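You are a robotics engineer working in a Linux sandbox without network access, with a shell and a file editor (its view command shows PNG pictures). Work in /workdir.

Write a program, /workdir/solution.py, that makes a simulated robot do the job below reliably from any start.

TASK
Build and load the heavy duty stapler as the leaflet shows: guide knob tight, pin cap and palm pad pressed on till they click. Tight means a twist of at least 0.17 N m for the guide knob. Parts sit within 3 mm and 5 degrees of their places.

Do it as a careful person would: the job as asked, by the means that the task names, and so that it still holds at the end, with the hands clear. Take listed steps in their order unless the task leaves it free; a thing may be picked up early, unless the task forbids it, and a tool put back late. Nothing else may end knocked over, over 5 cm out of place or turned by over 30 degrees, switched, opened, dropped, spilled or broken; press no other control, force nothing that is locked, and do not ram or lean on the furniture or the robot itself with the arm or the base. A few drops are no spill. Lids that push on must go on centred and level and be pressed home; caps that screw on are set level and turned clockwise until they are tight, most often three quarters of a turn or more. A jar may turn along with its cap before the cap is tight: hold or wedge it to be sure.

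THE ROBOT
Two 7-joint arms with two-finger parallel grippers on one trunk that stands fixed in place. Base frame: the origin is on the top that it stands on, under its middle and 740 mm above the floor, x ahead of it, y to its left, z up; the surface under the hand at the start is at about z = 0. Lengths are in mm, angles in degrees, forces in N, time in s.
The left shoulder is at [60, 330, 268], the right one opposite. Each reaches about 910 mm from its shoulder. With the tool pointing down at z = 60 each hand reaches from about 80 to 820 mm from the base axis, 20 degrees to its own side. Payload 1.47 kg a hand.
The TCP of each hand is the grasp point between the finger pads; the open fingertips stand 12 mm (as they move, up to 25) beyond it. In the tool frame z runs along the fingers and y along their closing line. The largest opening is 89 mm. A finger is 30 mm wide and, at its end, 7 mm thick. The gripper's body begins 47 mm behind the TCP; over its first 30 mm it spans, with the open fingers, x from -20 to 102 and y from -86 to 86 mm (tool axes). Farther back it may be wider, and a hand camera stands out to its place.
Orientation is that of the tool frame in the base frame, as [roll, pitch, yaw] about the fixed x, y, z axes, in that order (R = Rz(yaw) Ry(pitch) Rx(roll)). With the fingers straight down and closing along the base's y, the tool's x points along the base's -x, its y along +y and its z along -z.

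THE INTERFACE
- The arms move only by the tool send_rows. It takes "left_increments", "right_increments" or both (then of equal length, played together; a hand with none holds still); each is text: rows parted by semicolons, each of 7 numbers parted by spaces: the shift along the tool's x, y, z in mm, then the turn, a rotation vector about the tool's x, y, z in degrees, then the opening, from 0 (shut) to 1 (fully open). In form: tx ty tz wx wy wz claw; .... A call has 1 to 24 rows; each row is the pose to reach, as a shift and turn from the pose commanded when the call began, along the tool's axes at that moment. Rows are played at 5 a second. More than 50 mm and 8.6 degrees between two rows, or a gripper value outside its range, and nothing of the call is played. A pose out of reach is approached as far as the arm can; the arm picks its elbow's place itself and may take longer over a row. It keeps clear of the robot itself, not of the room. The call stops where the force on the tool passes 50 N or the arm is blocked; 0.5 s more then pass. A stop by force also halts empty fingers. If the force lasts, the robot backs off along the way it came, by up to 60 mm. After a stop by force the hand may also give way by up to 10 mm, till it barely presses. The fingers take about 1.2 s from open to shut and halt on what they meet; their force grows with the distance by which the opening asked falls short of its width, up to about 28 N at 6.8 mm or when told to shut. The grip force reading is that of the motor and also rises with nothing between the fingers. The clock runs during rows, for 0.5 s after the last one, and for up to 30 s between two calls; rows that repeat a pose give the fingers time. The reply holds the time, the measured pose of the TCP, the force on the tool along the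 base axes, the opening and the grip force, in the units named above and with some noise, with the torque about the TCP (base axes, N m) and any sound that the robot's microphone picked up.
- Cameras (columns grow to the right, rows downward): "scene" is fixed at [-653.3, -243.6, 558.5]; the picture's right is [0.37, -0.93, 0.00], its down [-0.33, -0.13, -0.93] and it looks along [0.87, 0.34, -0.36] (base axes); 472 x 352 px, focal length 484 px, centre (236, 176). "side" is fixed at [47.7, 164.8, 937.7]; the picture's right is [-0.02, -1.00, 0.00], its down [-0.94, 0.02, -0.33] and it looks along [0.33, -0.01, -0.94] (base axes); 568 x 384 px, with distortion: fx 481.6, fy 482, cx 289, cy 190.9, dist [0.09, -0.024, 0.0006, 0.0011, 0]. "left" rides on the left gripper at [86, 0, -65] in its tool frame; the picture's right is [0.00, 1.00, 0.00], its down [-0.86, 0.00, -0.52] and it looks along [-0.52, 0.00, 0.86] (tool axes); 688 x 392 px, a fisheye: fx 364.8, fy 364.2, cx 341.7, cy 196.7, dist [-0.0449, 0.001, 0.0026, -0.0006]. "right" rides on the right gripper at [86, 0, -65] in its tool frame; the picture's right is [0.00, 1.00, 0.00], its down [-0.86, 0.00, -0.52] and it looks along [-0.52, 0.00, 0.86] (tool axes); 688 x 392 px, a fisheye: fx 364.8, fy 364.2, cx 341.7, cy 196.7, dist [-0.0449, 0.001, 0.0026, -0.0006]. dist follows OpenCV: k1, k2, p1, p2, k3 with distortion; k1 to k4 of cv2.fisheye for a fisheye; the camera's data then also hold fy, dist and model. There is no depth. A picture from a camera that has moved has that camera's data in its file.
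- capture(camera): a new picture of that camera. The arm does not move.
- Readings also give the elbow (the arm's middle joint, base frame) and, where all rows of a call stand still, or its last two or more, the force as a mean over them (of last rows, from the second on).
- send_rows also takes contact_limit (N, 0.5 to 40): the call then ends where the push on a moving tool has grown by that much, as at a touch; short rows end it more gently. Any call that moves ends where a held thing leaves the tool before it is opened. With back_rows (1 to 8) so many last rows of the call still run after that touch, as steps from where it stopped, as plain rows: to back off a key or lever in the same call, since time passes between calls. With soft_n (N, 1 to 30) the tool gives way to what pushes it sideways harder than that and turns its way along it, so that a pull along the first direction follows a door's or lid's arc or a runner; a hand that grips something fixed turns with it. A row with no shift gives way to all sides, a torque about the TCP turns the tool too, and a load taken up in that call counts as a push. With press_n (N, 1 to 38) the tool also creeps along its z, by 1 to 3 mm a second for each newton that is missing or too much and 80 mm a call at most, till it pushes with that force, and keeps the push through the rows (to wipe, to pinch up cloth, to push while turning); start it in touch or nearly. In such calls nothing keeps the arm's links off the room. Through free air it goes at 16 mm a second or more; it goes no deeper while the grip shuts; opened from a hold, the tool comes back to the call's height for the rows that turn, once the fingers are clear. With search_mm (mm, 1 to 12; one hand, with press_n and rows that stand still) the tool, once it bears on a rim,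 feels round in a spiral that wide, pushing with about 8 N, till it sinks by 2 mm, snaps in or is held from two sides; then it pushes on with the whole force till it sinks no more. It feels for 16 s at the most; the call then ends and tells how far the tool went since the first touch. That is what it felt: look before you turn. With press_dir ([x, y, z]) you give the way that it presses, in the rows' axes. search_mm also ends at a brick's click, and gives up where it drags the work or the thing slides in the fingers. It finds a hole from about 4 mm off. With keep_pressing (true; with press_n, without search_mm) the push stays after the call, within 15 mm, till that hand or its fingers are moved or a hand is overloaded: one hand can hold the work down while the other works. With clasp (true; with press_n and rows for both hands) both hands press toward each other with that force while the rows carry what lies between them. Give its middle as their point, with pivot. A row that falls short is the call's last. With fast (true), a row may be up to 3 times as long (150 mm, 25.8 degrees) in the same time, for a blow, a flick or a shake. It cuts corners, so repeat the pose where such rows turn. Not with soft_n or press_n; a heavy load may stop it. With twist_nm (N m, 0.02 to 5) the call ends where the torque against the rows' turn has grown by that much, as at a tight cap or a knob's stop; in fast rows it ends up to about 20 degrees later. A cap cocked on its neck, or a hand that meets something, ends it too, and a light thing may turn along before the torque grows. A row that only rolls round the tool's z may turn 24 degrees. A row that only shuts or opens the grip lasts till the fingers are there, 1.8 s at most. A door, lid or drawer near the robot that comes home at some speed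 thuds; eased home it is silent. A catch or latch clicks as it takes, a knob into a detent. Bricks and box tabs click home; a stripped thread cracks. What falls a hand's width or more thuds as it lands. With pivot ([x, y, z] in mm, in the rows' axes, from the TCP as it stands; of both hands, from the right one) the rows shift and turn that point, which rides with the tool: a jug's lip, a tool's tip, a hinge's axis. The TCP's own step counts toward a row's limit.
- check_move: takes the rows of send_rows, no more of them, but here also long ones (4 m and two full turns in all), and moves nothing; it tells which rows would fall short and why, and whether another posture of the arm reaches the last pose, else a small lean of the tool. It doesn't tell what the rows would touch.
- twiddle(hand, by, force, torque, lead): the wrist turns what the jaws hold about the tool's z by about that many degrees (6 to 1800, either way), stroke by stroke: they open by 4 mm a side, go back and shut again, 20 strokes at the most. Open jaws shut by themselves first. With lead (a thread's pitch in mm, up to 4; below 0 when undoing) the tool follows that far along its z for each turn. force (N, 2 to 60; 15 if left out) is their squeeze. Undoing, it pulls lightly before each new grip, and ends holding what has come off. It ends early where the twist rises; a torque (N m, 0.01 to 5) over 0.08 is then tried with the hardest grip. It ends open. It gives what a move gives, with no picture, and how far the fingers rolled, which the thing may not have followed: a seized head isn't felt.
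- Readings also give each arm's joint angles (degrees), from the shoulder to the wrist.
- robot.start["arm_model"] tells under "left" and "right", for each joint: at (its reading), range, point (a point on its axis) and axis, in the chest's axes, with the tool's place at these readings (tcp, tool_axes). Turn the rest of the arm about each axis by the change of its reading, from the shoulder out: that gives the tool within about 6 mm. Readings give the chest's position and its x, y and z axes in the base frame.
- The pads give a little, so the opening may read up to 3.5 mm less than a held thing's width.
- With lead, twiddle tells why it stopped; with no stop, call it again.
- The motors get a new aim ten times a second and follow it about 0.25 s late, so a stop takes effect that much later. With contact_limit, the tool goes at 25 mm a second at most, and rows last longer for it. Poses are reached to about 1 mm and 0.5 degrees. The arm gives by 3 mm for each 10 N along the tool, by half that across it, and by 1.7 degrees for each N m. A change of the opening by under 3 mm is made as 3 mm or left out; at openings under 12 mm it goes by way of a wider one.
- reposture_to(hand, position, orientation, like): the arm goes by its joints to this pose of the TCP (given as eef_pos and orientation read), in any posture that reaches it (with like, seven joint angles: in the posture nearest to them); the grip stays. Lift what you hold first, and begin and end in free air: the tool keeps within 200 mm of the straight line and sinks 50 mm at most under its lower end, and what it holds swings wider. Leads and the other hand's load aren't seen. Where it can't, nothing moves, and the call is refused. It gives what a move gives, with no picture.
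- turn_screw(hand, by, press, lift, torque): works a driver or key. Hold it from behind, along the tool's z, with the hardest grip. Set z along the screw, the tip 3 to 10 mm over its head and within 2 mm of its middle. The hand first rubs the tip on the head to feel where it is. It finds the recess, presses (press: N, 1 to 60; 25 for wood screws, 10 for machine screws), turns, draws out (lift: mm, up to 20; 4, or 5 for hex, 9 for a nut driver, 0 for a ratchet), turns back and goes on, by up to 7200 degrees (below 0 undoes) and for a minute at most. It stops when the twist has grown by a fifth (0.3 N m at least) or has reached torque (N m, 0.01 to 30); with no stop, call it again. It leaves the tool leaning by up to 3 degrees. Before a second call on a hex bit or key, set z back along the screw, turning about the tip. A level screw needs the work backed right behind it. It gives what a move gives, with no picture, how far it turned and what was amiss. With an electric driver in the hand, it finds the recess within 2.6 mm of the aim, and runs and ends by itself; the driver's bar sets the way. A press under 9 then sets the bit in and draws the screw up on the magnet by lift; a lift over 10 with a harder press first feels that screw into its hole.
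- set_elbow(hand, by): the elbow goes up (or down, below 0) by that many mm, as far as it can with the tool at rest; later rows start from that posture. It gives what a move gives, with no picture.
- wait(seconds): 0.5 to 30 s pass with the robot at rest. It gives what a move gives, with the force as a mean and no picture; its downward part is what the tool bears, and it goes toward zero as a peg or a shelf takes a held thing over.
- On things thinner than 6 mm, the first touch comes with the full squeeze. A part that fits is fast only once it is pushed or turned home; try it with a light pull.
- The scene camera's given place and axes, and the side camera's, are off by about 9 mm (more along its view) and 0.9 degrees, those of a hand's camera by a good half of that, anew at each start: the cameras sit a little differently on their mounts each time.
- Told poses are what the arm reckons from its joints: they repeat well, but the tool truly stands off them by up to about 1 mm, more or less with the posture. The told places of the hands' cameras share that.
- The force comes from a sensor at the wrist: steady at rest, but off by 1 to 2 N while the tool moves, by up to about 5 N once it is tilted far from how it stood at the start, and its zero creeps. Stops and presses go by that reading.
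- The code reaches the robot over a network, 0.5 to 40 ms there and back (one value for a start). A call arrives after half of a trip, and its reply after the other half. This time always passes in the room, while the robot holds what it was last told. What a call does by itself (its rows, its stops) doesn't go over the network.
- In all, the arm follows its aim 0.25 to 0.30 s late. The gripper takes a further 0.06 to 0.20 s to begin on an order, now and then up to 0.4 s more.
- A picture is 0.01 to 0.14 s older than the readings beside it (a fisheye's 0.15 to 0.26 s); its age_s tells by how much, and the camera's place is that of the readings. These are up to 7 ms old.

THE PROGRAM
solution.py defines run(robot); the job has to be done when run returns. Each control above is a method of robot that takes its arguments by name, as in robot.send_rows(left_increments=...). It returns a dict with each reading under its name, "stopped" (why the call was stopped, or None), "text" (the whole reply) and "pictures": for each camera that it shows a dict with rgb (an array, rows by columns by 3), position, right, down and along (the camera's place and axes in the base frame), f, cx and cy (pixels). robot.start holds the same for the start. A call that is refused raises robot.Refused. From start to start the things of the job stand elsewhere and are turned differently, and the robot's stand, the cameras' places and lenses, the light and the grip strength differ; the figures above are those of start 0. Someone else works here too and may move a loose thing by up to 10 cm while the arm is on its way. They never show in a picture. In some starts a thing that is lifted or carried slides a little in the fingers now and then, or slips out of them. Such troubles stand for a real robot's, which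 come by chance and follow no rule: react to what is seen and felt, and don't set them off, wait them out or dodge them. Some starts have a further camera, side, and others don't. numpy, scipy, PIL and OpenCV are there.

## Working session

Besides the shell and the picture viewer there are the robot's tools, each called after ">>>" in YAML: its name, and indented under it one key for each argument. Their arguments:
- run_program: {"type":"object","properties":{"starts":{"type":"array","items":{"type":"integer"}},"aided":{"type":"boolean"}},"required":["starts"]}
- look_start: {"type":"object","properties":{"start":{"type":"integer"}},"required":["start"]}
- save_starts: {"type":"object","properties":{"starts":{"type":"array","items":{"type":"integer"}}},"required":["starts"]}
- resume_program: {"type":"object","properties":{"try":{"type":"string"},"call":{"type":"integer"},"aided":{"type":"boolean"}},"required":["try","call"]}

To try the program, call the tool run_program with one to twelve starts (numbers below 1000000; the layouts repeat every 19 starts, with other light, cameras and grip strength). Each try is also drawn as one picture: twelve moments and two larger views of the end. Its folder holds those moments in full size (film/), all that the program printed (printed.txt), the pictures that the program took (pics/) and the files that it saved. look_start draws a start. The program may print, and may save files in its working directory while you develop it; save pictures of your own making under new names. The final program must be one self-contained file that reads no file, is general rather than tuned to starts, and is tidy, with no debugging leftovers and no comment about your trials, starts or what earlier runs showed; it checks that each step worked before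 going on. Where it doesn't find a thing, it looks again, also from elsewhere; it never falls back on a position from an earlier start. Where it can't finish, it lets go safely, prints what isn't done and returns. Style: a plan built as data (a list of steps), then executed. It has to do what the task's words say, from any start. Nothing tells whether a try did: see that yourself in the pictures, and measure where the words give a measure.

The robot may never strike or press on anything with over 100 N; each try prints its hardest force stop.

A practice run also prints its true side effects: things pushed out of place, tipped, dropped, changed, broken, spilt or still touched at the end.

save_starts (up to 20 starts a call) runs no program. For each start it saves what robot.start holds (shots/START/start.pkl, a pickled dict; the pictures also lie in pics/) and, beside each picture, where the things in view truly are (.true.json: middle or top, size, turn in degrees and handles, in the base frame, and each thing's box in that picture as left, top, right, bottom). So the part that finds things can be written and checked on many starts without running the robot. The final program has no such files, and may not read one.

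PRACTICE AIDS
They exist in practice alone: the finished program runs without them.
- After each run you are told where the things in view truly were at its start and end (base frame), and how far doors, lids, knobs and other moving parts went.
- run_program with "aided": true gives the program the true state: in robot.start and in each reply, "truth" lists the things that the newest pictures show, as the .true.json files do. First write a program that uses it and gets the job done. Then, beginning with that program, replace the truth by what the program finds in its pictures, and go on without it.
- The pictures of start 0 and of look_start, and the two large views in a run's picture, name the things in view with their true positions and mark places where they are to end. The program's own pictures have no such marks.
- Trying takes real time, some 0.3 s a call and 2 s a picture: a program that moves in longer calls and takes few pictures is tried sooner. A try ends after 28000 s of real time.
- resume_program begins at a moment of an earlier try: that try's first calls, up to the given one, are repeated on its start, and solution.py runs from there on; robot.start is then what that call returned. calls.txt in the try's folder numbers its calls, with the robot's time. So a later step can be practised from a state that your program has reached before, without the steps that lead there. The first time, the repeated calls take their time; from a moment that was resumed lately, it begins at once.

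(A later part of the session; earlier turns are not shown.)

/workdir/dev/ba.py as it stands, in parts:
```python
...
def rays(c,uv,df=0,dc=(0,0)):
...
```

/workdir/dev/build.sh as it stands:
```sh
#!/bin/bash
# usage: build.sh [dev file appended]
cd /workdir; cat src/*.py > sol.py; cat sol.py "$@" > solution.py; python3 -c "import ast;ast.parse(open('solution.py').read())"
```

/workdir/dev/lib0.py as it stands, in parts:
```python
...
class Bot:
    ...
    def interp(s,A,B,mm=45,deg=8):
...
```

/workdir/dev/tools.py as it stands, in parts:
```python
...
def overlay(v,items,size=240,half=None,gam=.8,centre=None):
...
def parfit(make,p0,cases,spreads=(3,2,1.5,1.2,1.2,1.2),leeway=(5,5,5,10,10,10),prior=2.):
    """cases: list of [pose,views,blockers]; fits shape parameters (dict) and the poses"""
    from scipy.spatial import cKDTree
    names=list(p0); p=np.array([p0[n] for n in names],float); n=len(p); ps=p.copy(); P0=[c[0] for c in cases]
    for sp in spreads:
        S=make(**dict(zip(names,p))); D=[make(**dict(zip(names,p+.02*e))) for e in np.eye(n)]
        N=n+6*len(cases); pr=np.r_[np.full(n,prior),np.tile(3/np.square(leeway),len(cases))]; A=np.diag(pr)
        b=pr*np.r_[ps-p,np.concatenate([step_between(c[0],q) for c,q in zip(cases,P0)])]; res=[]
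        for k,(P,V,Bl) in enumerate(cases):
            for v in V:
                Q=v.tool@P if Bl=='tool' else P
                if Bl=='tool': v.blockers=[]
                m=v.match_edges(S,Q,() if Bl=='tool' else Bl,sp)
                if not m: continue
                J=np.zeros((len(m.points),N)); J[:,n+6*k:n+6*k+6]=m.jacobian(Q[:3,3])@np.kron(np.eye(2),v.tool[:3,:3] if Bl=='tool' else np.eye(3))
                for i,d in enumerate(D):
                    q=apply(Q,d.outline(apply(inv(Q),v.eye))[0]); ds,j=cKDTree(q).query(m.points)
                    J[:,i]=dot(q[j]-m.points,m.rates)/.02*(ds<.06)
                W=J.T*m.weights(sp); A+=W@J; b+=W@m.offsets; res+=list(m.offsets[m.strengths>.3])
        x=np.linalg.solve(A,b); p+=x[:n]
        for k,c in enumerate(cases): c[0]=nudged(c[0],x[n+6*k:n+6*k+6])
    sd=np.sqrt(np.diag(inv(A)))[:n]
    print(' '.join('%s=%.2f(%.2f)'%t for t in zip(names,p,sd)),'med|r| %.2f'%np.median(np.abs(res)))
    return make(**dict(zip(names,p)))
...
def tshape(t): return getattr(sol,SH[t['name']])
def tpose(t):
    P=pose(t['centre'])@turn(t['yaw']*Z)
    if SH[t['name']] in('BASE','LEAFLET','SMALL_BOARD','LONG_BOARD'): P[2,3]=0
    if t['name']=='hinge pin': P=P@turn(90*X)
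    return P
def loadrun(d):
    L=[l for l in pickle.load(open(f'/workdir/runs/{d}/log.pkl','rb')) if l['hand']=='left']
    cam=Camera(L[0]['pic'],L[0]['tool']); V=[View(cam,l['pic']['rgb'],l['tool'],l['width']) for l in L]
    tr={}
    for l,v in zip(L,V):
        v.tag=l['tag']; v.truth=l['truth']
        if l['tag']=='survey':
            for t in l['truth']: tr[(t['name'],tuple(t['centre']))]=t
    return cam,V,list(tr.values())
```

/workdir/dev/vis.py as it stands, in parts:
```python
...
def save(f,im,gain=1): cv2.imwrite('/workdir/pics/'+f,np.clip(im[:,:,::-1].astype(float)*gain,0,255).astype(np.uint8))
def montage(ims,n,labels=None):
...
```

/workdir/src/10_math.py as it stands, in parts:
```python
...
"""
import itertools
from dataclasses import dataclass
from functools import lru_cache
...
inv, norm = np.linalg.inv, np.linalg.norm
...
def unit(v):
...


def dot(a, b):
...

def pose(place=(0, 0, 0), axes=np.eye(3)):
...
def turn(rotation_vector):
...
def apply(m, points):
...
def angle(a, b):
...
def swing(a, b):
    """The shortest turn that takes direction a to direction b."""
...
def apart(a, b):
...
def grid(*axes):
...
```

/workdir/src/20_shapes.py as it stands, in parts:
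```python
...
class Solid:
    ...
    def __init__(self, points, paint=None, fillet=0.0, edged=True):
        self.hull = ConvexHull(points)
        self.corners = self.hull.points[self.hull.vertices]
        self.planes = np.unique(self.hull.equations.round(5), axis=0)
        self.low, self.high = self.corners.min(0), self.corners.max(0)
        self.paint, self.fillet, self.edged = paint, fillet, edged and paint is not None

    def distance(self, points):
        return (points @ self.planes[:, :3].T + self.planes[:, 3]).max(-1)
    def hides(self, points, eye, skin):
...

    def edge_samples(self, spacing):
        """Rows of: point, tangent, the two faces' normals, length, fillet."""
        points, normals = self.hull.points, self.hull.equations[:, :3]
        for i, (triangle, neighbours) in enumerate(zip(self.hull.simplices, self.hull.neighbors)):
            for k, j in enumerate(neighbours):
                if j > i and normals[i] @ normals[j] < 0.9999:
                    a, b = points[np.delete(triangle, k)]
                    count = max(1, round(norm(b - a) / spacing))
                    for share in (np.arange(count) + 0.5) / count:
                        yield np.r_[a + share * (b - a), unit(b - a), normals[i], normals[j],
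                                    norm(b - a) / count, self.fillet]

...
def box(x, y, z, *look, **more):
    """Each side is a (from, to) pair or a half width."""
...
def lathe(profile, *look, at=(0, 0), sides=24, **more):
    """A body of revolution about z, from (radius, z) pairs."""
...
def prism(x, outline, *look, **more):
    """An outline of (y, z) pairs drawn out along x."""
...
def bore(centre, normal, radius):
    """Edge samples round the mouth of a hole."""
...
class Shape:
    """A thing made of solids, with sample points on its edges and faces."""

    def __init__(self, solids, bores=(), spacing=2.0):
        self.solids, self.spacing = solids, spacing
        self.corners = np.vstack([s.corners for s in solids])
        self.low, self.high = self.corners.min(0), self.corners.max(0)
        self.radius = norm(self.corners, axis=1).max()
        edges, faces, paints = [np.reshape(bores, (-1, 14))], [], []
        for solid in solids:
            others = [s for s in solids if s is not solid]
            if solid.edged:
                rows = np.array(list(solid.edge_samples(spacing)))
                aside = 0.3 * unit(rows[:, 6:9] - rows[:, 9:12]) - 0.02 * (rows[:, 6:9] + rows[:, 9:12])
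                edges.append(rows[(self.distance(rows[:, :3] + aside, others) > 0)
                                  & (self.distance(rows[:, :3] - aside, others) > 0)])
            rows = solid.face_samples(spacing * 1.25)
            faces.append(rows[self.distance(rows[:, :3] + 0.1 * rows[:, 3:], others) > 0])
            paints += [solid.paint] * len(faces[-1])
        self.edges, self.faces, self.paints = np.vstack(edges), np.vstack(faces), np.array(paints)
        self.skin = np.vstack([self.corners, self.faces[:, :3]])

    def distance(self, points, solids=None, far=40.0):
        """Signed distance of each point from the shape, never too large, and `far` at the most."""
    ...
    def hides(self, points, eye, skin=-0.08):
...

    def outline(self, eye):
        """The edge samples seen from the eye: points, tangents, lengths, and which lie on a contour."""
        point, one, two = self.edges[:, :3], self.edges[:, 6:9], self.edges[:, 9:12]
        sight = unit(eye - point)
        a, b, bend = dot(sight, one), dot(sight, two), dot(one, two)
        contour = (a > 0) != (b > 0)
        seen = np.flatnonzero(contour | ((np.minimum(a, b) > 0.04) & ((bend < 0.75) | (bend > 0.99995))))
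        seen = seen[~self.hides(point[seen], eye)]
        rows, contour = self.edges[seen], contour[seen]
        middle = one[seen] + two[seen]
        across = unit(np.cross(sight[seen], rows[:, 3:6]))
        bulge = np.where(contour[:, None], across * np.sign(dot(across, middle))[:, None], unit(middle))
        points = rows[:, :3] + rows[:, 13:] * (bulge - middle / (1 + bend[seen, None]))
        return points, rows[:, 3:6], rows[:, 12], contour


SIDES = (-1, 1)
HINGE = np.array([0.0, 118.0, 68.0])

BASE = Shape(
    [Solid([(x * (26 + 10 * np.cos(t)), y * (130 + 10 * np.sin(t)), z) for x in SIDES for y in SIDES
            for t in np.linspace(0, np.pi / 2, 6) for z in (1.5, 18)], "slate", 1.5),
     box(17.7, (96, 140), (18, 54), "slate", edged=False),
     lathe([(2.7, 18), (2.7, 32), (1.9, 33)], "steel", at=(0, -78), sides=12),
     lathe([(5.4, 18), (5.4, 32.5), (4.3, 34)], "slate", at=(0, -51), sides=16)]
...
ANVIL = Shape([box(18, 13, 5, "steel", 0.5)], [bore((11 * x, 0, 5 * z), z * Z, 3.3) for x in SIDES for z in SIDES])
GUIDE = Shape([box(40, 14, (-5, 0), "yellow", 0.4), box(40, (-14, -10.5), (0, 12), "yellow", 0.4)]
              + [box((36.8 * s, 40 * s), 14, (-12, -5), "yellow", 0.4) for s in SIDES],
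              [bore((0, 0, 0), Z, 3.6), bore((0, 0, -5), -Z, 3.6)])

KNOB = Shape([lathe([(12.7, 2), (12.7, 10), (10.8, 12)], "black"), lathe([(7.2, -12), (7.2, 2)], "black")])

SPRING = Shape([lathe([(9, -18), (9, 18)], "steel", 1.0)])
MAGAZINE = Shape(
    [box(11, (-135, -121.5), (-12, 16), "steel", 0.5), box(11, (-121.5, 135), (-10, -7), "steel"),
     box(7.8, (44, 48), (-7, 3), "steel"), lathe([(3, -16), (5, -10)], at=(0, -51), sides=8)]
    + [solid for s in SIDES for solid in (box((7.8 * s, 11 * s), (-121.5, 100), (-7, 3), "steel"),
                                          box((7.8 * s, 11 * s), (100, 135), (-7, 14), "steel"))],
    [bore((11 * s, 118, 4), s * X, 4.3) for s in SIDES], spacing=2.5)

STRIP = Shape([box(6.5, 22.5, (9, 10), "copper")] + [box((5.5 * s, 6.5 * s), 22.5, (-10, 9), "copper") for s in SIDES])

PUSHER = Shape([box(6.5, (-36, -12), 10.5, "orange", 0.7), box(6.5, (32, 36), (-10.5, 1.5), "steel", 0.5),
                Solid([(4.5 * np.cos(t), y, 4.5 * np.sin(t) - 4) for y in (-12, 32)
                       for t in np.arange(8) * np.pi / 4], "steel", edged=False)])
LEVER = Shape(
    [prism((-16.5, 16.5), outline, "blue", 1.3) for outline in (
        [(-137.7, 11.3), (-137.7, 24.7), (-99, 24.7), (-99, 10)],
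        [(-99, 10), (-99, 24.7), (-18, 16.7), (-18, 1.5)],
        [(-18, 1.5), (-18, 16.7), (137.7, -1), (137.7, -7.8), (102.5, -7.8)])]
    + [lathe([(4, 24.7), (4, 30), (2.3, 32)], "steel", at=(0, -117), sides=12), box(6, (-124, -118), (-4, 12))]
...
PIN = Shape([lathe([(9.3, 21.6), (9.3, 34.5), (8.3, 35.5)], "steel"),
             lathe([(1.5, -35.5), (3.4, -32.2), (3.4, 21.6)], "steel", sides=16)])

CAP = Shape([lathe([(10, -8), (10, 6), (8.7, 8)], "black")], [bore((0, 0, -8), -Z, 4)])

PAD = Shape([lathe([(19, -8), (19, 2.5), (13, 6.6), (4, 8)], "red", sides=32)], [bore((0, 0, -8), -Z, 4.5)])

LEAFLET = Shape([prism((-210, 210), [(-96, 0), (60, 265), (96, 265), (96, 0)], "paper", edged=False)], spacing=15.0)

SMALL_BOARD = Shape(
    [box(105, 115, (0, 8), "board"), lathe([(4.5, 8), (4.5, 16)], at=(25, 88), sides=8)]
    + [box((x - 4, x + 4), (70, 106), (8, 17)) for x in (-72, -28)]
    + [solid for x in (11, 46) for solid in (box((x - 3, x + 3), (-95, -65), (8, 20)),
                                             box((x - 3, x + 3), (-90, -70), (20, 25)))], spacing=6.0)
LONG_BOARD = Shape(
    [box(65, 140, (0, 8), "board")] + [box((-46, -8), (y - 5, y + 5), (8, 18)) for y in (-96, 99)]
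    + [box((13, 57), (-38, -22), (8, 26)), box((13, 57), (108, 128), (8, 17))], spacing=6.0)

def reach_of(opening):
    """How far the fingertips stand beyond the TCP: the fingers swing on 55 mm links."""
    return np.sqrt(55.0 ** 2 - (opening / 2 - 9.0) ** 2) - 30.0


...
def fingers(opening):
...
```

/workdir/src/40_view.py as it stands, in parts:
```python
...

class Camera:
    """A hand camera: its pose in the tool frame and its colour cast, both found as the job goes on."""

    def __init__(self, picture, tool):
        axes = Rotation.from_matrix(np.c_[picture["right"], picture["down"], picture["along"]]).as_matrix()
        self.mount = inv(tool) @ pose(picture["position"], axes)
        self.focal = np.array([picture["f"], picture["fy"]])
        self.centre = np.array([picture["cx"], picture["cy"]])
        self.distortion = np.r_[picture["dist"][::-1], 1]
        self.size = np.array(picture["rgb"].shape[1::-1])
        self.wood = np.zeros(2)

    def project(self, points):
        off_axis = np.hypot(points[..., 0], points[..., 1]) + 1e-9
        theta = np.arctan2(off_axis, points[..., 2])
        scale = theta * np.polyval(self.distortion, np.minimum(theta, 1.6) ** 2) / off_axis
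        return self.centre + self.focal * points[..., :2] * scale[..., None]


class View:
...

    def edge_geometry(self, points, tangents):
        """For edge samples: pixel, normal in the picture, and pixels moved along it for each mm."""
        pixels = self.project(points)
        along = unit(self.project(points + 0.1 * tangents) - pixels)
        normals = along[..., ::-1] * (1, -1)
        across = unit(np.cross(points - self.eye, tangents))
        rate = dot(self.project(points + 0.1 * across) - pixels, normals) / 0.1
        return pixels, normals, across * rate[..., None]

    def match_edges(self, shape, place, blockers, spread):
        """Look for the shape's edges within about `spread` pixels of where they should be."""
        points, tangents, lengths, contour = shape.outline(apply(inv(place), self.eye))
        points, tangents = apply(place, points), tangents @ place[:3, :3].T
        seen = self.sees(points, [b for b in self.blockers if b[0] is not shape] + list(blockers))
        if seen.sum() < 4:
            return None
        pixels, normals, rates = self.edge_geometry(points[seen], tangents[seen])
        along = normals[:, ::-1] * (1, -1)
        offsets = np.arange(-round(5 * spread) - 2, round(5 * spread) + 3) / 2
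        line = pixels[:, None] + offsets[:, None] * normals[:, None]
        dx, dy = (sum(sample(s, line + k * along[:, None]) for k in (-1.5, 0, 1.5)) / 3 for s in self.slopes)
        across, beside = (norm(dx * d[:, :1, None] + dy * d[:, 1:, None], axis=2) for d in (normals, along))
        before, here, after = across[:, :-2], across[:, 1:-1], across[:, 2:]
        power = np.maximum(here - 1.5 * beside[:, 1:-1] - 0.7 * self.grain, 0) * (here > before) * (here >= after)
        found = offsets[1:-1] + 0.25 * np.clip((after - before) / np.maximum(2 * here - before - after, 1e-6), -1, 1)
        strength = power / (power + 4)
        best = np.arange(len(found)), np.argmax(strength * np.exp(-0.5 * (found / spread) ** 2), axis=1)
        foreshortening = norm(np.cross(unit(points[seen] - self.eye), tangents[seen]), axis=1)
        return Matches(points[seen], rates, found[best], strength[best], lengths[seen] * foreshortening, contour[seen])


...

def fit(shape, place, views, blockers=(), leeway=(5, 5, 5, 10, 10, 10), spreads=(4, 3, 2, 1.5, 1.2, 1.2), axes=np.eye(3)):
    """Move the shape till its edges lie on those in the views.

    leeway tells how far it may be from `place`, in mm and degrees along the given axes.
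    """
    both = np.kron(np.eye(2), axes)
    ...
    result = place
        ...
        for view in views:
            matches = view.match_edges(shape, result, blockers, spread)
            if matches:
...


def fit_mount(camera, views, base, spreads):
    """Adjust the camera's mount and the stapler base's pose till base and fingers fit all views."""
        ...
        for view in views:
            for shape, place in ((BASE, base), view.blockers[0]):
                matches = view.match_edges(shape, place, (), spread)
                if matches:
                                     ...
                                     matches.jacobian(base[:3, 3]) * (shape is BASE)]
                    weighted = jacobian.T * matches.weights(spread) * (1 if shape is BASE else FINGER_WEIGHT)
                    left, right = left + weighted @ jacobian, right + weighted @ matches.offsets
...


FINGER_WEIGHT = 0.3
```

View /workdir/pics/m.png

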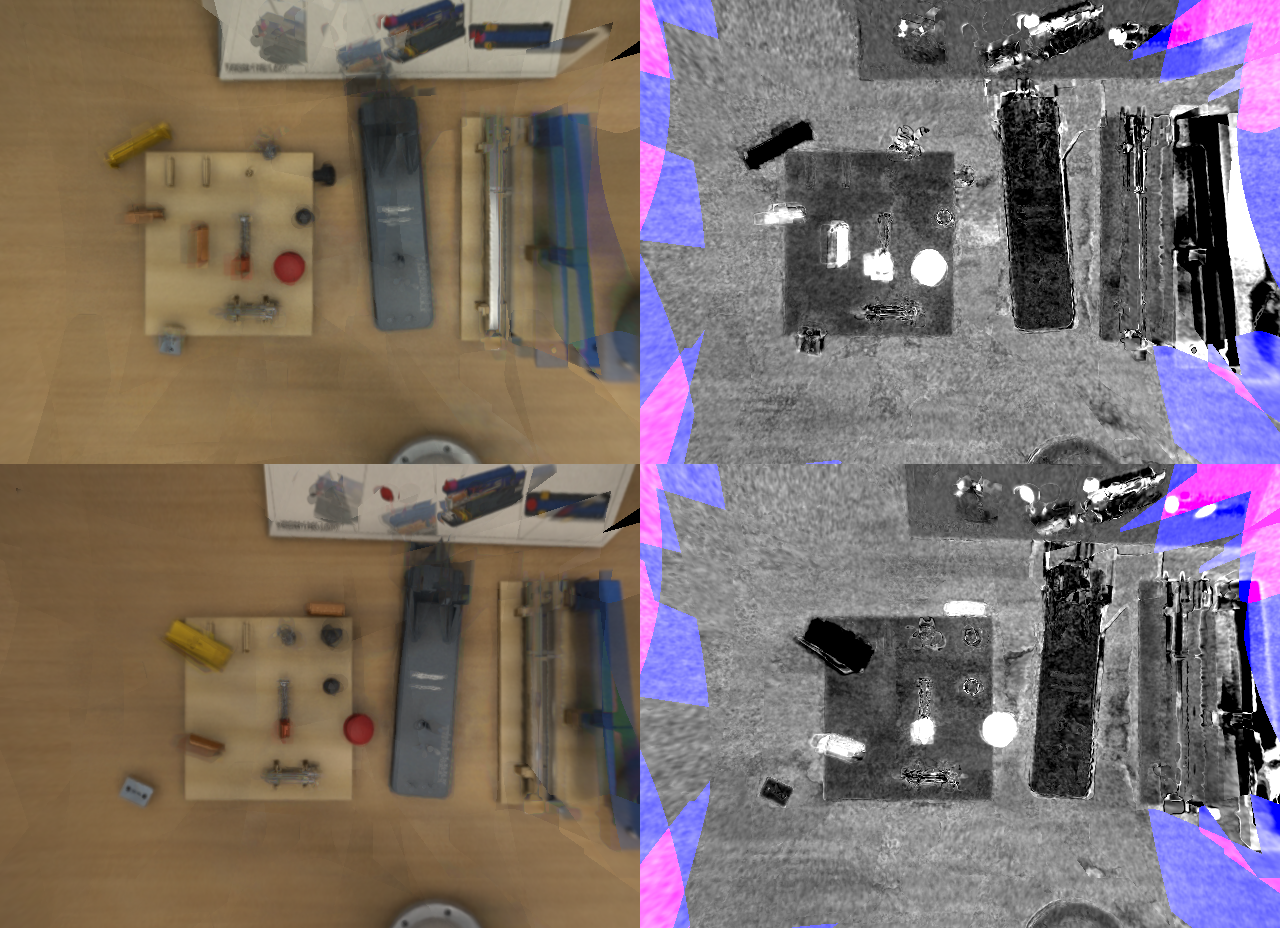

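```bash
cd /workdir && python3 - <<'EOF'
s=open('src/10_math.py').read()
s=s.replace("import itertools\n","import copy\nimport itertools\n").replace("from scipy.spatial import","from scipy import ndimage\nfrom scipy.spatial import")
open('src/10_math.py','w').write(s)

s=open('src/20_shapes.py').read()
s=s.replace('"slate"','"grey"').replace('"steel"','"grey"')
s=s.replace('''        self.paint, self.fillet, self.edged = paint, fillet, edged and paint is not None
''','''        self.paint, self.fillet, self.edged = paint, fillet, edged and paint is not None
        self.frame = np.vstack([self.corners] + [row[:3] for row in self.edge_samples(25.0)])
''')
s=s.replace('''    def edge_samples(self''','''    def depths(self, eye, rays):
        """How far each ray from the eye goes till it meets the solid."""
        slope = np.tensordot(np.float32(self.planes[:, :3]), rays, (1, 2))
        cut = np.float32(self.planes[:, :3] @ eye + self.planes[:, 3])[:, None, None] / (-1e-9 - slope)
        enter, leave = np.where(slope < 0, cut, 0).max(0), np.where(slope < 0, np.inf, cut).min(0)
        return np.where(enter < leave, enter, np.inf)

    def edge_samples(self''')
s=s.replace('''    """A thing made of solids, with sample points on its edges and faces."""

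    def __init__(self, solids, bores=(), spacing=2.0):
        self.solids, self.spacing = solids, spacing
''','''    """A thing made of solids, with sample points on its edges and faces.

    ups: its directions that can point up when it is at rest.  twins: the turns that leave it the same.
    """

    def __init__(self, solids, bores=(), spacing=2.0, ups=(Z,), twins=(np.eye(4),)):
        self.solids, self.spacing, self.ups, self.twins = solids, spacing, unit(ups), np.array(twins)
''')
s=s.replace("paints += [solid.paint] *","paints += [solid.paint or \"\"] *")
s=s.replace('''    def outline(self''','''    def apart(self, a, b):
        """Distance and angle between two poses, of which a twin's counts as the same."""
        trace = np.einsum("ij,kij->k", (inv(a) @ b)[:3, :3], self.twins[:, :3, :3]).max()
        return norm(a[:3, 3] - b[:3, 3]), np.degrees(np.arccos(np.clip((trace - 1) / 2, -1, 1)))

    def outline(self''')
s=s.replace('''HINGE = np''','''HALF_TURNS = [turn(a * Z) for a in (0, 180)]
ALL_TURNS = [turn(a * Z) for a in range(0, 360, 2)]
HINGE = np''')
s=s.replace('''ANVIL = Shape([box(18, 13, 5, "grey", 0.5)], [bore((11 * x, 0, 5 * z), z * Z, 3.3) for x in SIDES for z in SIDES])''','''ANVIL = Shape([box(18, 13, 5, "grey", 0.5)], [bore((11 * x, 0, 5 * z), z * Z, 3.3) for x in SIDES for z in SIDES],
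              ups=(Z, Y), twins=HALF_TURNS)''')
s=s.replace('''bore((0, 0, -5), -Z, 3.6)])''','''bore((0, 0, -5), -Z, 3.6)], ups=(Z, Y, (0, -0.44, -0.9)))''')
s=s.replace('''(7.2, 2)], "black")])''','''(7.2, 2)], "black")],
             ups=(Z, (0, 0.93, 0.36), -Z), twins=ALL_TURNS)''')
s=s.replace('''(9, 18)], "grey", 1.0)])''','''(9, 18)], "grey", 1.0)], ups=(Z, Y),
               twins=ALL_TURNS + [m @ turn(180 * X) for m in ALL_TURNS])''')
s=s.replace('''(-10, 9), "copper") for s in SIDES])''','''(-10, 9), "copper") for s in SIDES],
              ups=(Z, X, -Z), twins=HALF_TURNS)''')
s=s.replace('''np.pi / 4], "grey", edged=False)])''','''np.pi / 4], "grey", edged=False)], ups=(Z, X, -X, -Z))''')
s=s.replace('''(3.4, 21.6)], "grey", sides=16)])''','''(3.4, 21.6)], "grey", sides=16)], ups=(Y, (0, 1, 0.11)), twins=ALL_TURNS)''')
s=s.replace('''-Z, 4)])''','''-Z, 4)],
            ups=(Z, Y), twins=ALL_TURNS)''').replace('''-Z, 4.5)])''','''-Z, 4.5)],
            ups=(Z, Y, -Z), twins=ALL_TURNS)''')
a=s.index('LEAFLET = '); b=s.index('SMALL_BOARD')
s=s[:a]+'''LEAFLET = Shape([prism((-210, 210), [(-96, 0), (-74, 32), (-70, 0)], "grey", edged=False),
                 prism((-210, 210), [(-74, 32), (90, 265), (96, 265), (96, 0), (-70, 0)])],
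                [np.r_[x, -96, 2, X, -Y, Z, 10, 0] for x in range(-205, 210, 10)], spacing=10.0)

'''+s[b:]
s=s.replace('''

def reach_of''','''
ROOM = Shape([lathe([(72, 0), (72, 380)], at=(60, 330 * s), sides=12) for s in SIDES]
             + [lathe([(45, 0), (45, 600)], sides=8)], spacing=100.0)


def reach_of''')
open('src/20_shapes.py','w').write(s)

s=open('src/40_view.py').read()
a=s.index('class Camera'); b=s.index('    def edge_geometry')
s=s[:a]+'''def tones_of(rgb):
    """For each pixel, the logarithms of red over green, of green over blue, and of green."""
    level = np.log(cv2.GaussianBlur(rgb.astype(np.float32), (0, 0), 1.0) + 4)
    return level @ np.float32([[1, -1, 0], [0, 1, -1], [0, 1, 0]]).T


# A pixel has a paint as far as each weighted sum of its tones, less the table's, has gone from one bound to the other.
PAINTS = {
    "grey": [((0.55, 0.83, 0), -0.08, -0.2), ((0, 1, 0), -0.7, -0.5)],
    "black": [((0.3, 0.5, 1), -0.5, -0.9), ((1, 0, 0), 0.2, 0.1), ((0, 1, 0), 0.4, 0.2), ((0, 1, 0), -0.7, -0.5)],
    "blue": [((0, 1, 0), -0.42, -0.6)],
    "yellow": [((-3, 1, 0), 0.12, 0.3), ((0, 1, 0), 0.2, 0.4)],
    "copper": [((1, -0.3, 0), 0.03, 0.08), ((1, 0, 0), 0.02, 0.08), ((1, -0.4, 0), 0.32, 0.22)],
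    "orange": [((1, -0.4, 0), 0.17, 0.3), ((1, -1, 0), 0.85, 0.65)],
    "red": [((1, -1, 0), 0.5, 0.75), ((1, 0, 0), 0.3, 0.45)],
    "board": [((1, -0.5, 0), 0.0, -0.03), ((0, 1, 0), -0.2, -0.1)],
}
LOOK_ALIKES = [{"grey", "black"}, {"copper", "orange"}, {"orange", "red"}]


class Camera:
    """A hand camera: its pose in the tool frame and the table's tones, both found as the job goes on."""

    def __init__(self, picture, tool):
        axes = Rotation.from_matrix(np.c_[picture["right"], picture["down"], picture["along"]]).as_matrix()
        self.mount = inv(tool) @ pose(picture["position"], axes)
        self.focal = np.array([picture["f"], picture["fy"]])
        self.centre = np.array([picture["cx"], picture["cy"]])
        self.distortion = np.r_[picture["dist"][::-1], 1]
        self.size = np.array(picture["rgb"].shape[1::-1])
        self.table = np.zeros(2, np.float32)
        spots = (np.dstack(np.meshgrid(*[np.arange(0, n, 2) for n in self.size])) + 0.01 - self.centre) / self.focal
        thetas = np.linspace(0, 1.6, 200)
        theta = np.interp(norm(spots, axis=2), thetas * np.polyval(self.distortion, thetas ** 2), thetas)
        self.rays = np.float32(np.dstack([unit(spots) * np.sin(theta)[..., None], np.cos(theta)]))

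    def project(self, points):
        off_axis = np.hypot(points[..., 0], points[..., 1]) + 1e-9
        theta = np.arctan2(off_axis, points[..., 2])
        scale = theta * np.polyval(self.distortion, np.minimum(theta, 1.6) ** 2) / off_axis
        return self.centre + self.focal * points[..., :2] * scale[..., None]


class View:
    """A picture, with the pose and opening that the hand had."""

    def __init__(self, camera, rgb, tool, opening):
        self.camera, self.rgb, self.tool = camera, rgb, tool
        self.fingers = fingers(round(opening, 1))
        level = cv2.GaussianBlur(rgb.astype(np.float32), (0, 0), 0.7)
        channels = level @ np.float32([[1, 1, 1], [3.5, -3.5, 0], [1.5, 1.5, -3]]).T / 3
        self.slopes = [cv2.Sobel(channels, -1, 1 - k, k, scale=1 / 8) for k in (0, 1)]
        self.grain = np.median(norm(self.slopes[0][::3, ::3], axis=2))
        self.paints, self.patches, self.taken = {}, {}, {}
        self.depth = np.full(camera.rays.shape[:2], np.inf, np.float32)

    @property
    def frame(self):
        return self.tool @ self.camera.mount

    @property
    def eye(self):
        return self.frame[:3, 3]

    def project(self, points):
        return self.camera.project(apply(inv(self.frame), points))

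    def painted(self, paint):
        """For each pixel, from -1 to 1: how surely it has that paint."""
        if paint not in self.paints:
            tones = tones_of(self.rgb)
            tones[..., :2] -= self.camera.table
            some = tones[::4, ::4].reshape(-1, 3)
            tones[..., 2] -= np.median(some[np.argsort(norm(some[:, :2], axis=1))[:len(some) // 3], 2])
            self.paints[paint] = np.float16(2 * np.prod([np.clip((tones @ np.float32(weights) - a) / (b - a), 0, 1)
                                                         for weights, a, b in PAINTS[paint]], axis=0) - 1)
        return self.paints[paint]

    def draw(self, shape, place):
        """For each solid in view: its paint, a window of the picture at half size, and its depths there."""
        back = inv(place) @ self.frame
        for solid in shape.solids:
            pixels = self.project(apply(place, solid.frame)) / 2
            low, high = np.int32(np.clip([pixels.min(0) - 1, pixels.max(0) + 2], 0, self.camera.size // 2))
            if np.all(low < high):
                window = np.s_[low[1]:high[1], low[0]:high[0]]
                yield solid.paint, window, solid.depths(back[:3, 3], self.camera.rays[window] @ np.float32(back[:3, :3].T))

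    def among(self, bodies):
        """This view, knowing what the fingers and these (shape, pose) pairs cover of it."""
        view = copy.copy(self)
        view.depth, view.taken = self.depth.copy(), {}
        for shape, place in [(self.fingers, self.tool), *bodies]:
            key = id(shape), (inv(place) @ self.frame).tobytes()
            if key not in self.patches:
                self.patches[key] = list(self.draw(shape, place))
            for paint, window, depths in self.patches[key]:
                view.depth[window] = np.minimum(view.depth[window], depths + 12 * (paint == "board"))
                view.taken.setdefault(paint, np.zeros(view.depth.shape, np.uint8))[window] |= np.isfinite(depths)
        view.depth = cv2.erode(view.depth, None)
        view.taken = {paint: cv2.dilate(mask, None) > 0 for paint, mask in view.taken.items()}
        return view

    def sees(self, points):
        """Which points are in sight, and their columns and rows."""
        pixels = np.int32(self.project(points).round())
        inside = np.clip(pixels, 4, self.camera.size - 5)
        columns, rows = inside.T
        near = norm(points - self.eye, axis=1) < self.depth[rows // 2, columns // 2] + 4
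        return np.all(pixels == inside, axis=1) & near, columns, rows

    def votes(self, points, paint):
        """How surely each point is in front of that paint, and whether the view can tell."""
        seen, columns, rows = self.sees(points)
        for other, mask in self.taken.items():
            if other in (None, paint) or {other, paint} in LOOK_ALIKES:
                seen &= ~mask[rows // 2, columns // 2]
        return np.float32(self.painted(paint)[rows, columns]) * seen, seen

'''+s[b:]
s=s.replace("def match_edges(self, shape, place, blockers, spread)","def match_edges(self, shape, place, spread)").replace("self.sees(points, [b for b in self.blockers if b[0] is not shape] + list(blockers))","self.sees(points)[0]")
s=s.replace("views, blockers=(), leeway","views, leeway").replace("result, blockers, spread","result, spread").replace("view.blockers[0]","(view.fingers, view.tool)").replace("place, (), spread","place, spread")
s=s.replace("def fit_mount(camera, views, base, spreads)","def fit_mount(camera, views, base, spreads)").replace("(1 if shape is BASE else FINGER_WEIGHT)","(1 if shape is BASE else 0.1 * (spread < 5))").replace("\n\nFINGER_WEIGHT = 0.3\n","\n\n")
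open('src/40_view.py','w').write(s)
EOF
cat > src/45_find.py <<'EOF'
# ---------------------------------------------------------------- finding things

FREE = np.array([5, 5, 5, 10, 10, 10.0])
LEVEL = np.array([5, 5, 5, 0.02, 0.02, 10])
RESTING = np.array([5, 5, 0.3, 0.02, 0.02, 10])
SURFACES = (0.0, 8.0)


def clearance(points, bodies, far=20.0):
    """Each point's distance from the table and from these (shape, pose) pairs, `far` at the most."""
    result = np.minimum(points[:, 2], far)
    for shape, place in bodies:
        local = apply(inv(place), points)
        near = np.all((local > shape.low - far) & (local < shape.high + far), axis=1)
        if near.any():
            result[near] = np.minimum(result[near], shape.distance(local[near], far=far))
    return result


def agreement(shape, place, views):
    """How well the shape's edges, and how well its paints, agree with the views; each is 1 at the most."""
    found, length, votes, area = 0.0, shape.radius / 2, 0.0, 10.0
    for view in views:
        matches = view.match_edges(shape, place, 1.2)
        if matches:
            weights = matches.lengths * np.where(matches.contour, 1, 0.3)
            found += weights @ (matches.strengths * np.exp(-0.5 * matches.offsets ** 2))
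            length += weights.sum()
        eye = apply(inv(place), view.eye)
        facing = dot(shape.faces[:, 3:], unit(eye - shape.faces[:, :3]))
        for paint in set(shape.paints) - {""}:
            k = np.flatnonzero((shape.paints == paint) & (facing > 0.1))
            k = k[~shape.hides(shape.faces[k, :3], eye)]
            vote, seen = view.votes(apply(place, shape.faces[k, :3]), paint)
            votes, area = votes + facing[k] @ vote, area + facing[k] @ np.where(seen, 1, 0.15)
    return found / length, votes / area


class Volume:
    """A box of voxels, each holding how far the views agree that it has one of the shape's paints."""

    def __init__(self, shape, views, low, high, step):
        self.low, self.step = np.asarray(low, float), step
        axes = [np.arange(a, b, step) for a, b in zip(low, high)]
        self.size, points = np.array([len(a) for a in axes]), grid(*axes)
        paints = sorted(set(shape.paints) - {""}, reverse=True)
        self.layers = []
        for paint in paints:
            total, count = sum(np.array(view.votes(points, paint)) for view in views)
            self.layers.append(ndimage.gaussian_filter(((total - 0.5) / (count + 1)).reshape(self.size), 0.7))
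        self.layers = np.array(self.layers)
        k = np.flatnonzero(shape.paints != "")
        k = k[np.linspace(0, len(k) - 1, 90).astype(int)]
        halo = shape.faces[k, :3] + 14 * shape.faces[k, 3:]
        outside = shape.distance(halo) > 10
        self.probes = np.vstack([shape.faces[k, :3], halo[outside]])
        self.layer = np.array([paints.index(p) for p in shape.paints[np.r_[k, k[outside]]]])
        self.weights = np.r_[np.full(len(k), 1 / len(k)), np.full(outside.sum(), -0.4 / outside.sum())]

    def peaks(self, radius, count):
        """The middles of the most marked blobs of about that radius."""
        sigma = np.clip(radius / 4, 3, 25) / self.step
        smooth = ndimage.gaussian_filter(self.layers[0], (sigma, sigma, min(sigma, 1)))
        smooth -= 0.7 * ndimage.uniform_filter(smooth, (round(12 * sigma), round(12 * sigma), 1))
        top = smooth.max(2)
        spots = np.argwhere(top == ndimage.maximum_filter(top, round(4 * sigma) + 1))
        spots = spots[np.argsort(-top[tuple(spots.T)])[:count]]
        return self.low + self.step * np.c_[spots, smooth.argmax(2)[tuple(spots.T)]]

    def values(self, places):
        points = self.probes @ places[:, :3, :3].transpose(0, 2, 1) + places[:, None, :3, 3]
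        i, j, k = np.clip(np.int32((points - self.low) / self.step + 0.5), 0, self.size - 1).transpose(2, 0, 1)
        return self.layers[self.layer, i, j, k] @ self.weights

    def climb(self, places, strides, chance):
        """Let each pose wander uphill in ever smaller steps; gives the poses and their values."""
        values = self.values(places)
        for scale in np.geomspace(1, 0.08, 70):
            steps, trials = chance.normal(size=(len(places), 6)) * strides * scale, places.copy()
            trials[:, :3, 3] += steps[:, :3]
            trials[:, :3, :3] = Rotation.from_rotvec(steps[:, 3:], degrees=True).as_matrix() @ places[:, :3, :3]
            new = self.values(trials)
            places, values = np.where((new > values)[:, None, None], trials, places), np.maximum(new, values)
        return places, values


def guesses(shape, volume, spots, tumbles, count):
    """Likely poses of the shape round those spots, each with the leeway that it has."""
    chance, kinds = np.random.default_rng(0), []
    for up in shape.ups:
        height = -(shape.corners @ up).min()
        kinds += [(RESTING, swing(up, Z), height + z) for z in (SURFACES if tumbles else SURFACES[:1])]
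    if tumbles:
        kinds += [(LEVEL, swing(shape.ups[0], Z), None), (FREE, None, None)]
    found = []
    for leeway, lie, height in kinds:
        places = np.array([pose(spot) for spot in spots for _ in range(16 if lie is not None else 20 * count)])
        if lie is None:
            places[:, :3, :3] = Rotation.random(len(places), chance).as_matrix()
        else:
            places = places @ np.array([turn(22.5 * k * Z) @ lie for k in range(16)] * len(spots))
        if height is not None:
            places[:, 2, 3] = height
        places, values = volume.climb(places, (leeway > 1) * np.repeat([shape.radius / 5, 20], 3), chance)
        kept = []
        for k in np.argsort(-values):
            if len(kept) < count * (3 if lie is None else 1) and not any(
                    np.all(np.less(shape.apart(places[k], places[j]), (shape.radius / 4, 22))) for j in kept):
                kept.append(k)
        found += [(values[k], places[k], leeway) for k in kept]
    best = max(value for value, _, _ in found)
    return [(place, leeway) for value, place, leeway in found if value > best - 0.3]


def find(shape, views, bodies, low, high, step, tumbles=True, spots=4, count=2):
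    """The shape's likeliest pose between two corners and among known bodies, and a mark of up to 1.5 for it."""
    views = [view.among(bodies) for view in views]
    volume = Volume(shape, views, low, high, step)
    marks = []
    for guess, leeway in guesses(shape, volume, volume.peaks(shape.radius, spots), tumbles, count):
        place = fit(shape, guess, views, leeway, (9, 7, 5) * (step > 5) + (4, 3, 2, 1.5, 1.2))
        edges, paints = agreement(shape, place, views)
        gap = abs(clearance(apply(place, shape.skin), bodies).min()) * tumbles
        mark = edges + 0.5 * paints - 0.03 * np.clip(gap - 1.5, 0, 5) - 0.03 * (leeway is FREE) - 0.01 * (leeway is LEVEL)
        marks.append((mark + 0.02 * place[2, :3] @ shape.ups[0], place, edges, paints, leeway))
    return sorted(marks, key=lambda m: -m[0])


EOF
sed -i 's/for t in np.linspace(0, np.pi \/ 2, 6) for z in (1.5, 18)\]/for t in np.linspace(0, np.pi \/ 2, 6) for z in (1.5, 18)]/; s/     box(17.7, (96, 140), (18, 54), "grey", edged=False),/     box(17.7, (96, 140), (18, 54), "grey", edged=False), box(28, 130, (0, 1.5), "grey", edged=False),/' src/20_shapes.py
dev/build.sh; cat > dev/c4.py <<'EOF'
from tools import *
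def err(sh,P,tr):
    ts=[t for t in tr if tshape(t) is sh]; t=min(ts,key=lambda t:norm(P[:2,3]-t['centre'][:2])); Q=tpose(t)
    return '%s ang %.1f tilt %.0f/%d'%((P[:3,3]-Q[:3,3]).round(1),sh.apart(P,Q)[1] if t['tilt']==0 else -1,angle(P[:3,2],Z),t['tilt'])
for s in map(int,sys.argv[1:]):
    cam,V,tr=loadrun(f'007_start{s}'); S=V[:8]
    P=apply(turn(-135*Z),grid(np.arange(-750,-100,10),np.arange(-130,0,10),[0]))
    cam.table=np.median(np.vstack([tones_of(v.rgb)[r[k],c[k]] for v in S for k,c,r in [v.among([]).sees(P)]]),0)[:2]
    W=[(ROOM,np.eye(4))]; print('==',s,cam.table)
    for nm in 'BASE LEAFLET SMALL_BOARD LONG_BOARD LEVER MAGAZINE GUIDE PAD PUSHER STRIP STRIP KNOB CAP PIN ANVIL SPRING'.split():
        sh=getattr(sol,nm); t=time.time(); big=sh.radius>100; flat=nm in('BASE','LEAFLET','SMALL_BOARD','LONG_BOARD')
        m=find(sh,S,W,(40,-200,2) if big else (200,0,2),(760,620,45 if flat or not big else 85),6 if flat else 4,not flat)
        P=m[0][1]
        if sh is BASE: P=fit_mount(cam,S,P,(14,12,10,8,8,6,6,5,5,5,4,3,3,2,2,1.5,1.5,1.2,1.2))
        print('%-11s %.2f e%.2f p%.2f n%d'%(nm,m[0][0],*m[0][2:4],len(m)),err(sh,P,tr),'next %.2f'%max([x[0] for x in m if norm(x[1][:3,3]-P[:3,3])>20]+[-1]),'%.1fs'%(time.time()-t))
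        W.append((sh,P))
EOF
cd dev && export OMP_NUM_THREADS=1 && (python3 c4.py 1 > /tmp/a & python3 c4.py 2 > /tmp/b; wait; cat /tmp/a /tmp/b)
```

```text
== 1 [0.18 0.33]
BASE        0.92 e0.45 p0.89 n2 [ 0.9  0.1 -1.2] ang 0.4 tilt 0/0 next -1.00 2.3s
LEAFLET     0.47 e0.08 p0.74 n2 [ 204.3 -141.7    0. ] ang 45.3 tilt 0/0 next 0.31 0.3s
SMALL_BOARD 0.75 e0.54 p0.39 n2 [-0.2  0.9 -2.2] ang 0.1 tilt 0/0 next -1.00 0.5s
LONG_BOARD  0.03 e0.02 p-0.02 n2 [262.1 617.3   0. ] ang 169.2 tilt 0/0 next -0.07 0.3s
LEVER       -0.13 e0.00 p0.00 n12 [-237.4  380.7  -16.7] ang 38.9 tilt 0/0 next -0.14 3.0s
MAGAZINE    0.70 e0.27 p0.82 n12 [257.8 -21.8 -14.4] ang 94.2 tilt 0/0 next 0.52 2.8s
GUIDE       0.43 e0.17 p0.47 n11 [ 0.9  4.9 -0.1] ang -1.0 tilt 0/15 next 0.20 1.2s
PAD         0.51 e0.25 p0.86 n10 [ 2.  -2.  -3.8] ang 82.6 tilt 83/0 next -1.00 1.0s
PUSHER      0.86 e0.54 p0.62 n20 [ 0.6  0.2 -0.8] ang -1.0 tilt 0/2 next 0.17 1.8s
STRIP       0.61 e0.23 p0.71 n10 [-2.8 -0.9  3.9] ang -1.0 tilt 0/90 next 0.38 0.9s
STRIP       0.86 e0.57 p0.55 n13 [-0.1  0.7 -1.8] ang 0.9 tilt 0/0 next -1.00 1.1s
KNOB        0.98 e0.64 p0.66 n19 [-0.1  0.4 -1. ] ang 0.2 tilt 0/0 next 0.30 1.3s
CAP         0.96 e0.76 p0.39 n16 [ 0.5  0.5 -0.3] ang 0.9 tilt 0/0 next 0.34 0.9s
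PIN         0.54 e0.24 p0.87 n12 [-109.4 -316.1    1.1] ang -1.0 tilt 90/90 next 0.32 1.0s
ANVIL       0.36 e0.24 p0.60 n7 [ 3.9  2.6 -6. ] ang 109.0 tilt 90/0 next -1.00 0.7s
SPRING      0.92 e0.55 p0.72 n16 [ 0.4  0.4 -0.2] ang 0.1 tilt 0/0 next 0.67 0.9s
== 2 [0.19 0.36]
BASE        0.76 e0.32 p0.84 n2 [-0.1 -0.8 -0. ] ang 0.7 tilt 0/0 next -1.00 2.1s
LEAFLET     0.37 e0.05 p0.60 n2 [-595.5  696.4    0. ] ang 106.4 tilt 0/0 next 0.31 0.3s
SMALL_BOARD 0.85 e0.51 p0.62 n2 [-0.4 -0.7 -1.3] ang 0.2 tilt 0/0 next -1.00 0.4s
LONG_BOARD  0.37 e0.29 p0.12 n2 [-1.8 -0.   0. ] ang 1.6 tilt 0/0 next 0.06 0.3s
LEVER       0.30 e0.22 p0.10 n10 [ 99.5 -92.7  -9.1] ang 2.2 tilt 0/0 next -0.08 2.8s
MAGAZINE    0.59 e0.16 p0.82 n12 [285.1   0.8 -14. ] ang 91.2 tilt 0/0 next 0.40 2.5s
GUIDE       0.93 e0.52 p0.83 n11 [-0.1 -1.8  0.3] ang -1.0 tilt 90/90 next 0.21 1.2s
PAD         0.53 e0.25 p0.84 n10 [ 0.5  1.6 -2. ] ang 95.1 tilt 95/0 next -1.00 1.0s
PUSHER      0.82 e0.50 p0.60 n19 [ 0.4 -1.2 -0.5] ang 0.3 tilt 0/0 next 0.52 1.7s
STRIP       0.83 e0.55 p0.51 n16 [ 0.2 -1.4 -0.1] ang 0.1 tilt 0/0 next 0.74 1.2s
STRIP       0.74 e0.41 p0.63 n14 [ 0.5 -1.4 -0. ] ang 0.1 tilt 0/0 next -1.00 1.1s
KNOB        0.86 e0.48 p0.75 n15 [-0.5 -0.5 -0.1] ang -1.0 tilt 69/68 next 0.09 1.2s
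CAP         0.37 e0.35 p0.18 n16 [-0.2 -0.5 -0. ] ang 49.0 tilt 49/0 next 0.32 0.9s
PIN         0.51 e0.22 p0.87 n16 [-101.4 -322.3   11.9] ang -1.0 tilt 90/90 next 0.51 1.1s
ANVIL       0.56 e0.24 p0.63 n8 [-190.7 -377.6    9. ] ang -1.0 tilt 90/21 next 0.46 0.7s
SPRING      0.94 e0.52 p0.79 n14 [-0.7 -1.2 -0. ] ang 0.8 tilt 0/0 next 0.38 0.9s
```

```bash
cd /workdir && python3 - <<'EOF'
s=open('src/10_math.py').read()
s=s.rstrip('\n')+'''


# All poses are kept in the bench's axes: x along the leaflet to its right, y toward it, z up.
BENCH = turn(-135 * Z)
TO_BENCH = inv(BENCH)


'''
open('src/10_math.py','w').write(s)
s=open('src/40_view.py').read()
s=s.replace('self.mount = inv(tool) @ pose(','self.mount = inv(tool) @ TO_BENCH @ pose(')
open('src/40_view.py','w').write(s)
s=open('dev/tools.py').read()
s=s.replace("P=pose(t['centre'])@","P=TO_BENCH@pose(t['centre'])@").replace("    cam=Camera(L[0]","    for l in L:\n        if not l.get('bench'): l['tool']=TO_BENCH@l['tool']\n    cam=Camera(L[0]")
open('dev/tools.py','w').write(s)
s=open('src/45_find.py').read()
s=s.replace('''        return self.layers[self.layer, i, j, k] @ self.weights
''','''        values = self.layers[self.layer, i, j, k]
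        sideways = self.outside & (np.abs(places[:, 2, :3] @ self.normals.T) < 0.6)
        return values[:, :PROBES].mean(1) - 0.4 * (values[:, PROBES:] * sideways).sum(1) / (sideways.sum(1) + 0.1)
''').replace('''        outside = shape.distance(halo) > 10
        self.probes = np.vstack([shape.faces[k, :3], halo[outside]])
        self.layer = np.array([paints.index(p) for p in shape.paints[np.r_[k, k[outside]]]])
        self.weights = np.r_[np.full(len(k), 1 / len(k)), np.full(outside.sum(), -0.4 / outside.sum())]
''','''        self.outside, self.normals = shape.distance(halo) > 10, shape.faces[k, 3:]
        self.probes = np.vstack([shape.faces[k, :3], halo])
        self.layer = np.array([paints.index(p) for p in shape.paints[np.r_[k, k]]])
''').replace("len(k) - 1, 90)","len(k) - 1, PROBES)").replace("SURFACES = (0.0, 8.0)\n","SURFACES = (0.0, 8.0)\nPROBES = 80\n").replace("np.clip(radius / 4, 3, 25)","np.clip(radius / 4, 3, 10)")
open('src/45_find.py','w').write(s)
s=open('dev/c4.py').read()
s=s.replace("apply(turn(-135*Z),grid(np.arange(-750,-100,10),np.arange(-130,0,10),[0]))","grid(np.arange(-750,-100,10),np.arange(-130,0,10),[0])").replace("(ROOM,np.eye(4))","(ROOM,TO_BENCH)").replace("(40,-200,2) if big else (200,0,2),(760,620,45 if flat or not big else 85),6 if flat else 4,not flat","(-800,-170,2),(-20,400,45 if flat or not big else 85),6 if flat else 4,not flat,20 if big else 4").replace("t['centre'][:2])","tpose(t)[:2,3])")
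s=s.replace("        W.append((sh,P))","        W.append((sh,P))\n    save('m%d.png'%s,montage([overlay(v,W[1:],size=688,half=344,centre=(344,196))[148:-148] for v in (S[2],S[4])],2))")
open('dev/c4.py','w').write(s)
EOF
dev/build.sh; cd dev && export OMP_NUM_THREADS=1 && (python3 c4.py 1 > /tmp/a & python3 c4.py 2 > /tmp/b; wait; cat /tmp/a /tmp/b)
```

```text
== 1 [0.18 0.33]
BASE        0.92 e0.45 p0.89 n2 [-0.7  0.5 -1.2] ang 0.4 tilt 0/0 next -1.00 2.3s
LEAFLET     0.39 e0.12 p0.50 n2 [-131.9  135.5   -0. ] ang 84.3 tilt 0/0 next 0.32 0.4s
SMALL_BOARD 0.75 e0.54 p0.39 n2 [-0.5 -0.8 -2.2] ang 0.1 tilt 0/0 next -1.00 0.6s
LONG_BOARD  0.42 e0.45 p-0.10 n2 [ 0.5  0.2 -1.1] ang 0.3 tilt 0/0 next -1.00 0.4s
LEVER       0.93 e0.60 p0.63 n12 [-0.1 -0.8 -1. ] ang 0.2 tilt 0/0 next 0.31 3.3s
MAGAZINE    0.84 e0.55 p0.57 n11 [-0.5 -0.  -1.6] ang 0.1 tilt 0/0 next 0.62 2.8s
GUIDE       0.75 e0.38 p0.70 n15 [-0.3 -0.6 -0.2] ang -1.0 tilt 0/15 next 0.43 1.7s
PAD         1.17 e0.79 p0.74 n17 [-0.4 -0.2 -1.4] ang 0.2 tilt 0/0 next -1.00 1.4s
PUSHER      0.86 e0.54 p0.62 n20 [-0.5  0.3 -0.7] ang -1.0 tilt 0/2 next 0.11 1.9s
STRIP       0.87 e0.48 p0.78 n16 [-0.  -0.4  0.1] ang -1.0 tilt 90/90 next 0.30 1.4s
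STRIP       0.86 e0.58 p0.55 n16 [-0.4 -0.6 -1.9] ang 0.9 tilt 0/0 next -1.00 1.4s
KNOB        1.00 e0.64 p0.68 n20 [-0.2 -0.3 -1. ] ang 0.4 tilt 0/0 next 0.36 1.5s
CAP         0.40 e0.16 p0.44 n16 [262.9 224.1  -8. ] ang 0.8 tilt 0/0 next 0.30 0.9s
PIN         0.65 e0.25 p0.77 n16 [372.5 277.3 -17.1] ang -1.0 tilt 84/90 next 0.65 1.1s
ANVIL       0.86 e0.51 p0.67 n10 [-0.2 -0.5 -0.3] ang 0.9 tilt 0/0 next 0.17 0.9s
SPRING      0.92 e0.55 p0.72 n15 [-0.6 -0.  -0.2] ang 0.9 tilt 0/0 next 0.37 1.1s
== 2 [0.19 0.36]
BASE        0.75 e0.31 p0.84 n2 [ 0.6  0.5 -0. ] ang 0.7 tilt 0/0 next -1.00 2.5s
LEAFLET     0.48 e0.07 p0.79 n2 [-112.1  113.4    0. ] ang 90.1 tilt 0/0 next 0.33 0.3s
SMALL_BOARD 0.85 e0.51 p0.63 n2 [ 0.8  0.2 -1.3] ang 179.8 tilt 0/0 next -1.00 0.6s
LONG_BOARD  0.54 e0.45 p0.13 n2 [ 1.8 -0.6 -0.5] ang 0.1 tilt 0/0 next -1.00 0.5s
LEVER       0.99 e0.66 p0.65 n11 [ 1.3 -0.4 -0.3] ang 0.3 tilt 0/0 next 0.33 3.4s
MAGAZINE    0.28 e0.11 p0.68 n6 [-38.4 304.9  41.8] ang 53.1 tilt 50/0 next 0.22 2.1s
GUIDE       0.93 e0.52 p0.83 n8 [1.3 1.2 0.3] ang -1.0 tilt 90/90 next 0.59 1.2s
PAD         1.11 e0.73 p0.71 n18 [ 0.6  0.5 -0. ] ang 0.6 tilt 0/0 next -1.00 1.5s
PUSHER      0.82 e0.50 p0.60 n17 [ 0.5  1.1 -0.5] ang 0.3 tilt 0/0 next 0.44 1.9s
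STRIP       0.75 e0.40 p0.65 n20 [ 0.6  1.3 -0. ] ang 0.2 tilt 0/0 next 0.35 1.6s
STRIP       0.83 e0.55 p0.51 n17 [ 0.8  1.1 -0.1] ang 0.1 tilt 0/0 next -1.00 1.5s
KNOB        0.57 e0.23 p0.71 n16 [2.6 1.  1. ] ang -1.0 tilt 180/68 next -1.00 1.4s
CAP         0.33 e0.10 p0.48 n16 [176.2 229.   -6. ] ang 90.0 tilt 90/0 next 0.22 0.9s
PIN         0.66 e0.26 p0.74 n12 [307.6  54.6  -9.2] ang -1.0 tilt 84/90 next 0.61 1.1s
ANVIL       0.45 e0.22 p0.59 n6 [399.3 250.7  30.6] ang -1.0 tilt 79/21 next -1.00 0.7s
SPRING      0.94 e0.52 p0.79 n12 [ 1.3  0.3 -0. ] ang 0.3 tilt 0/0 next 0.53 1.0s
```

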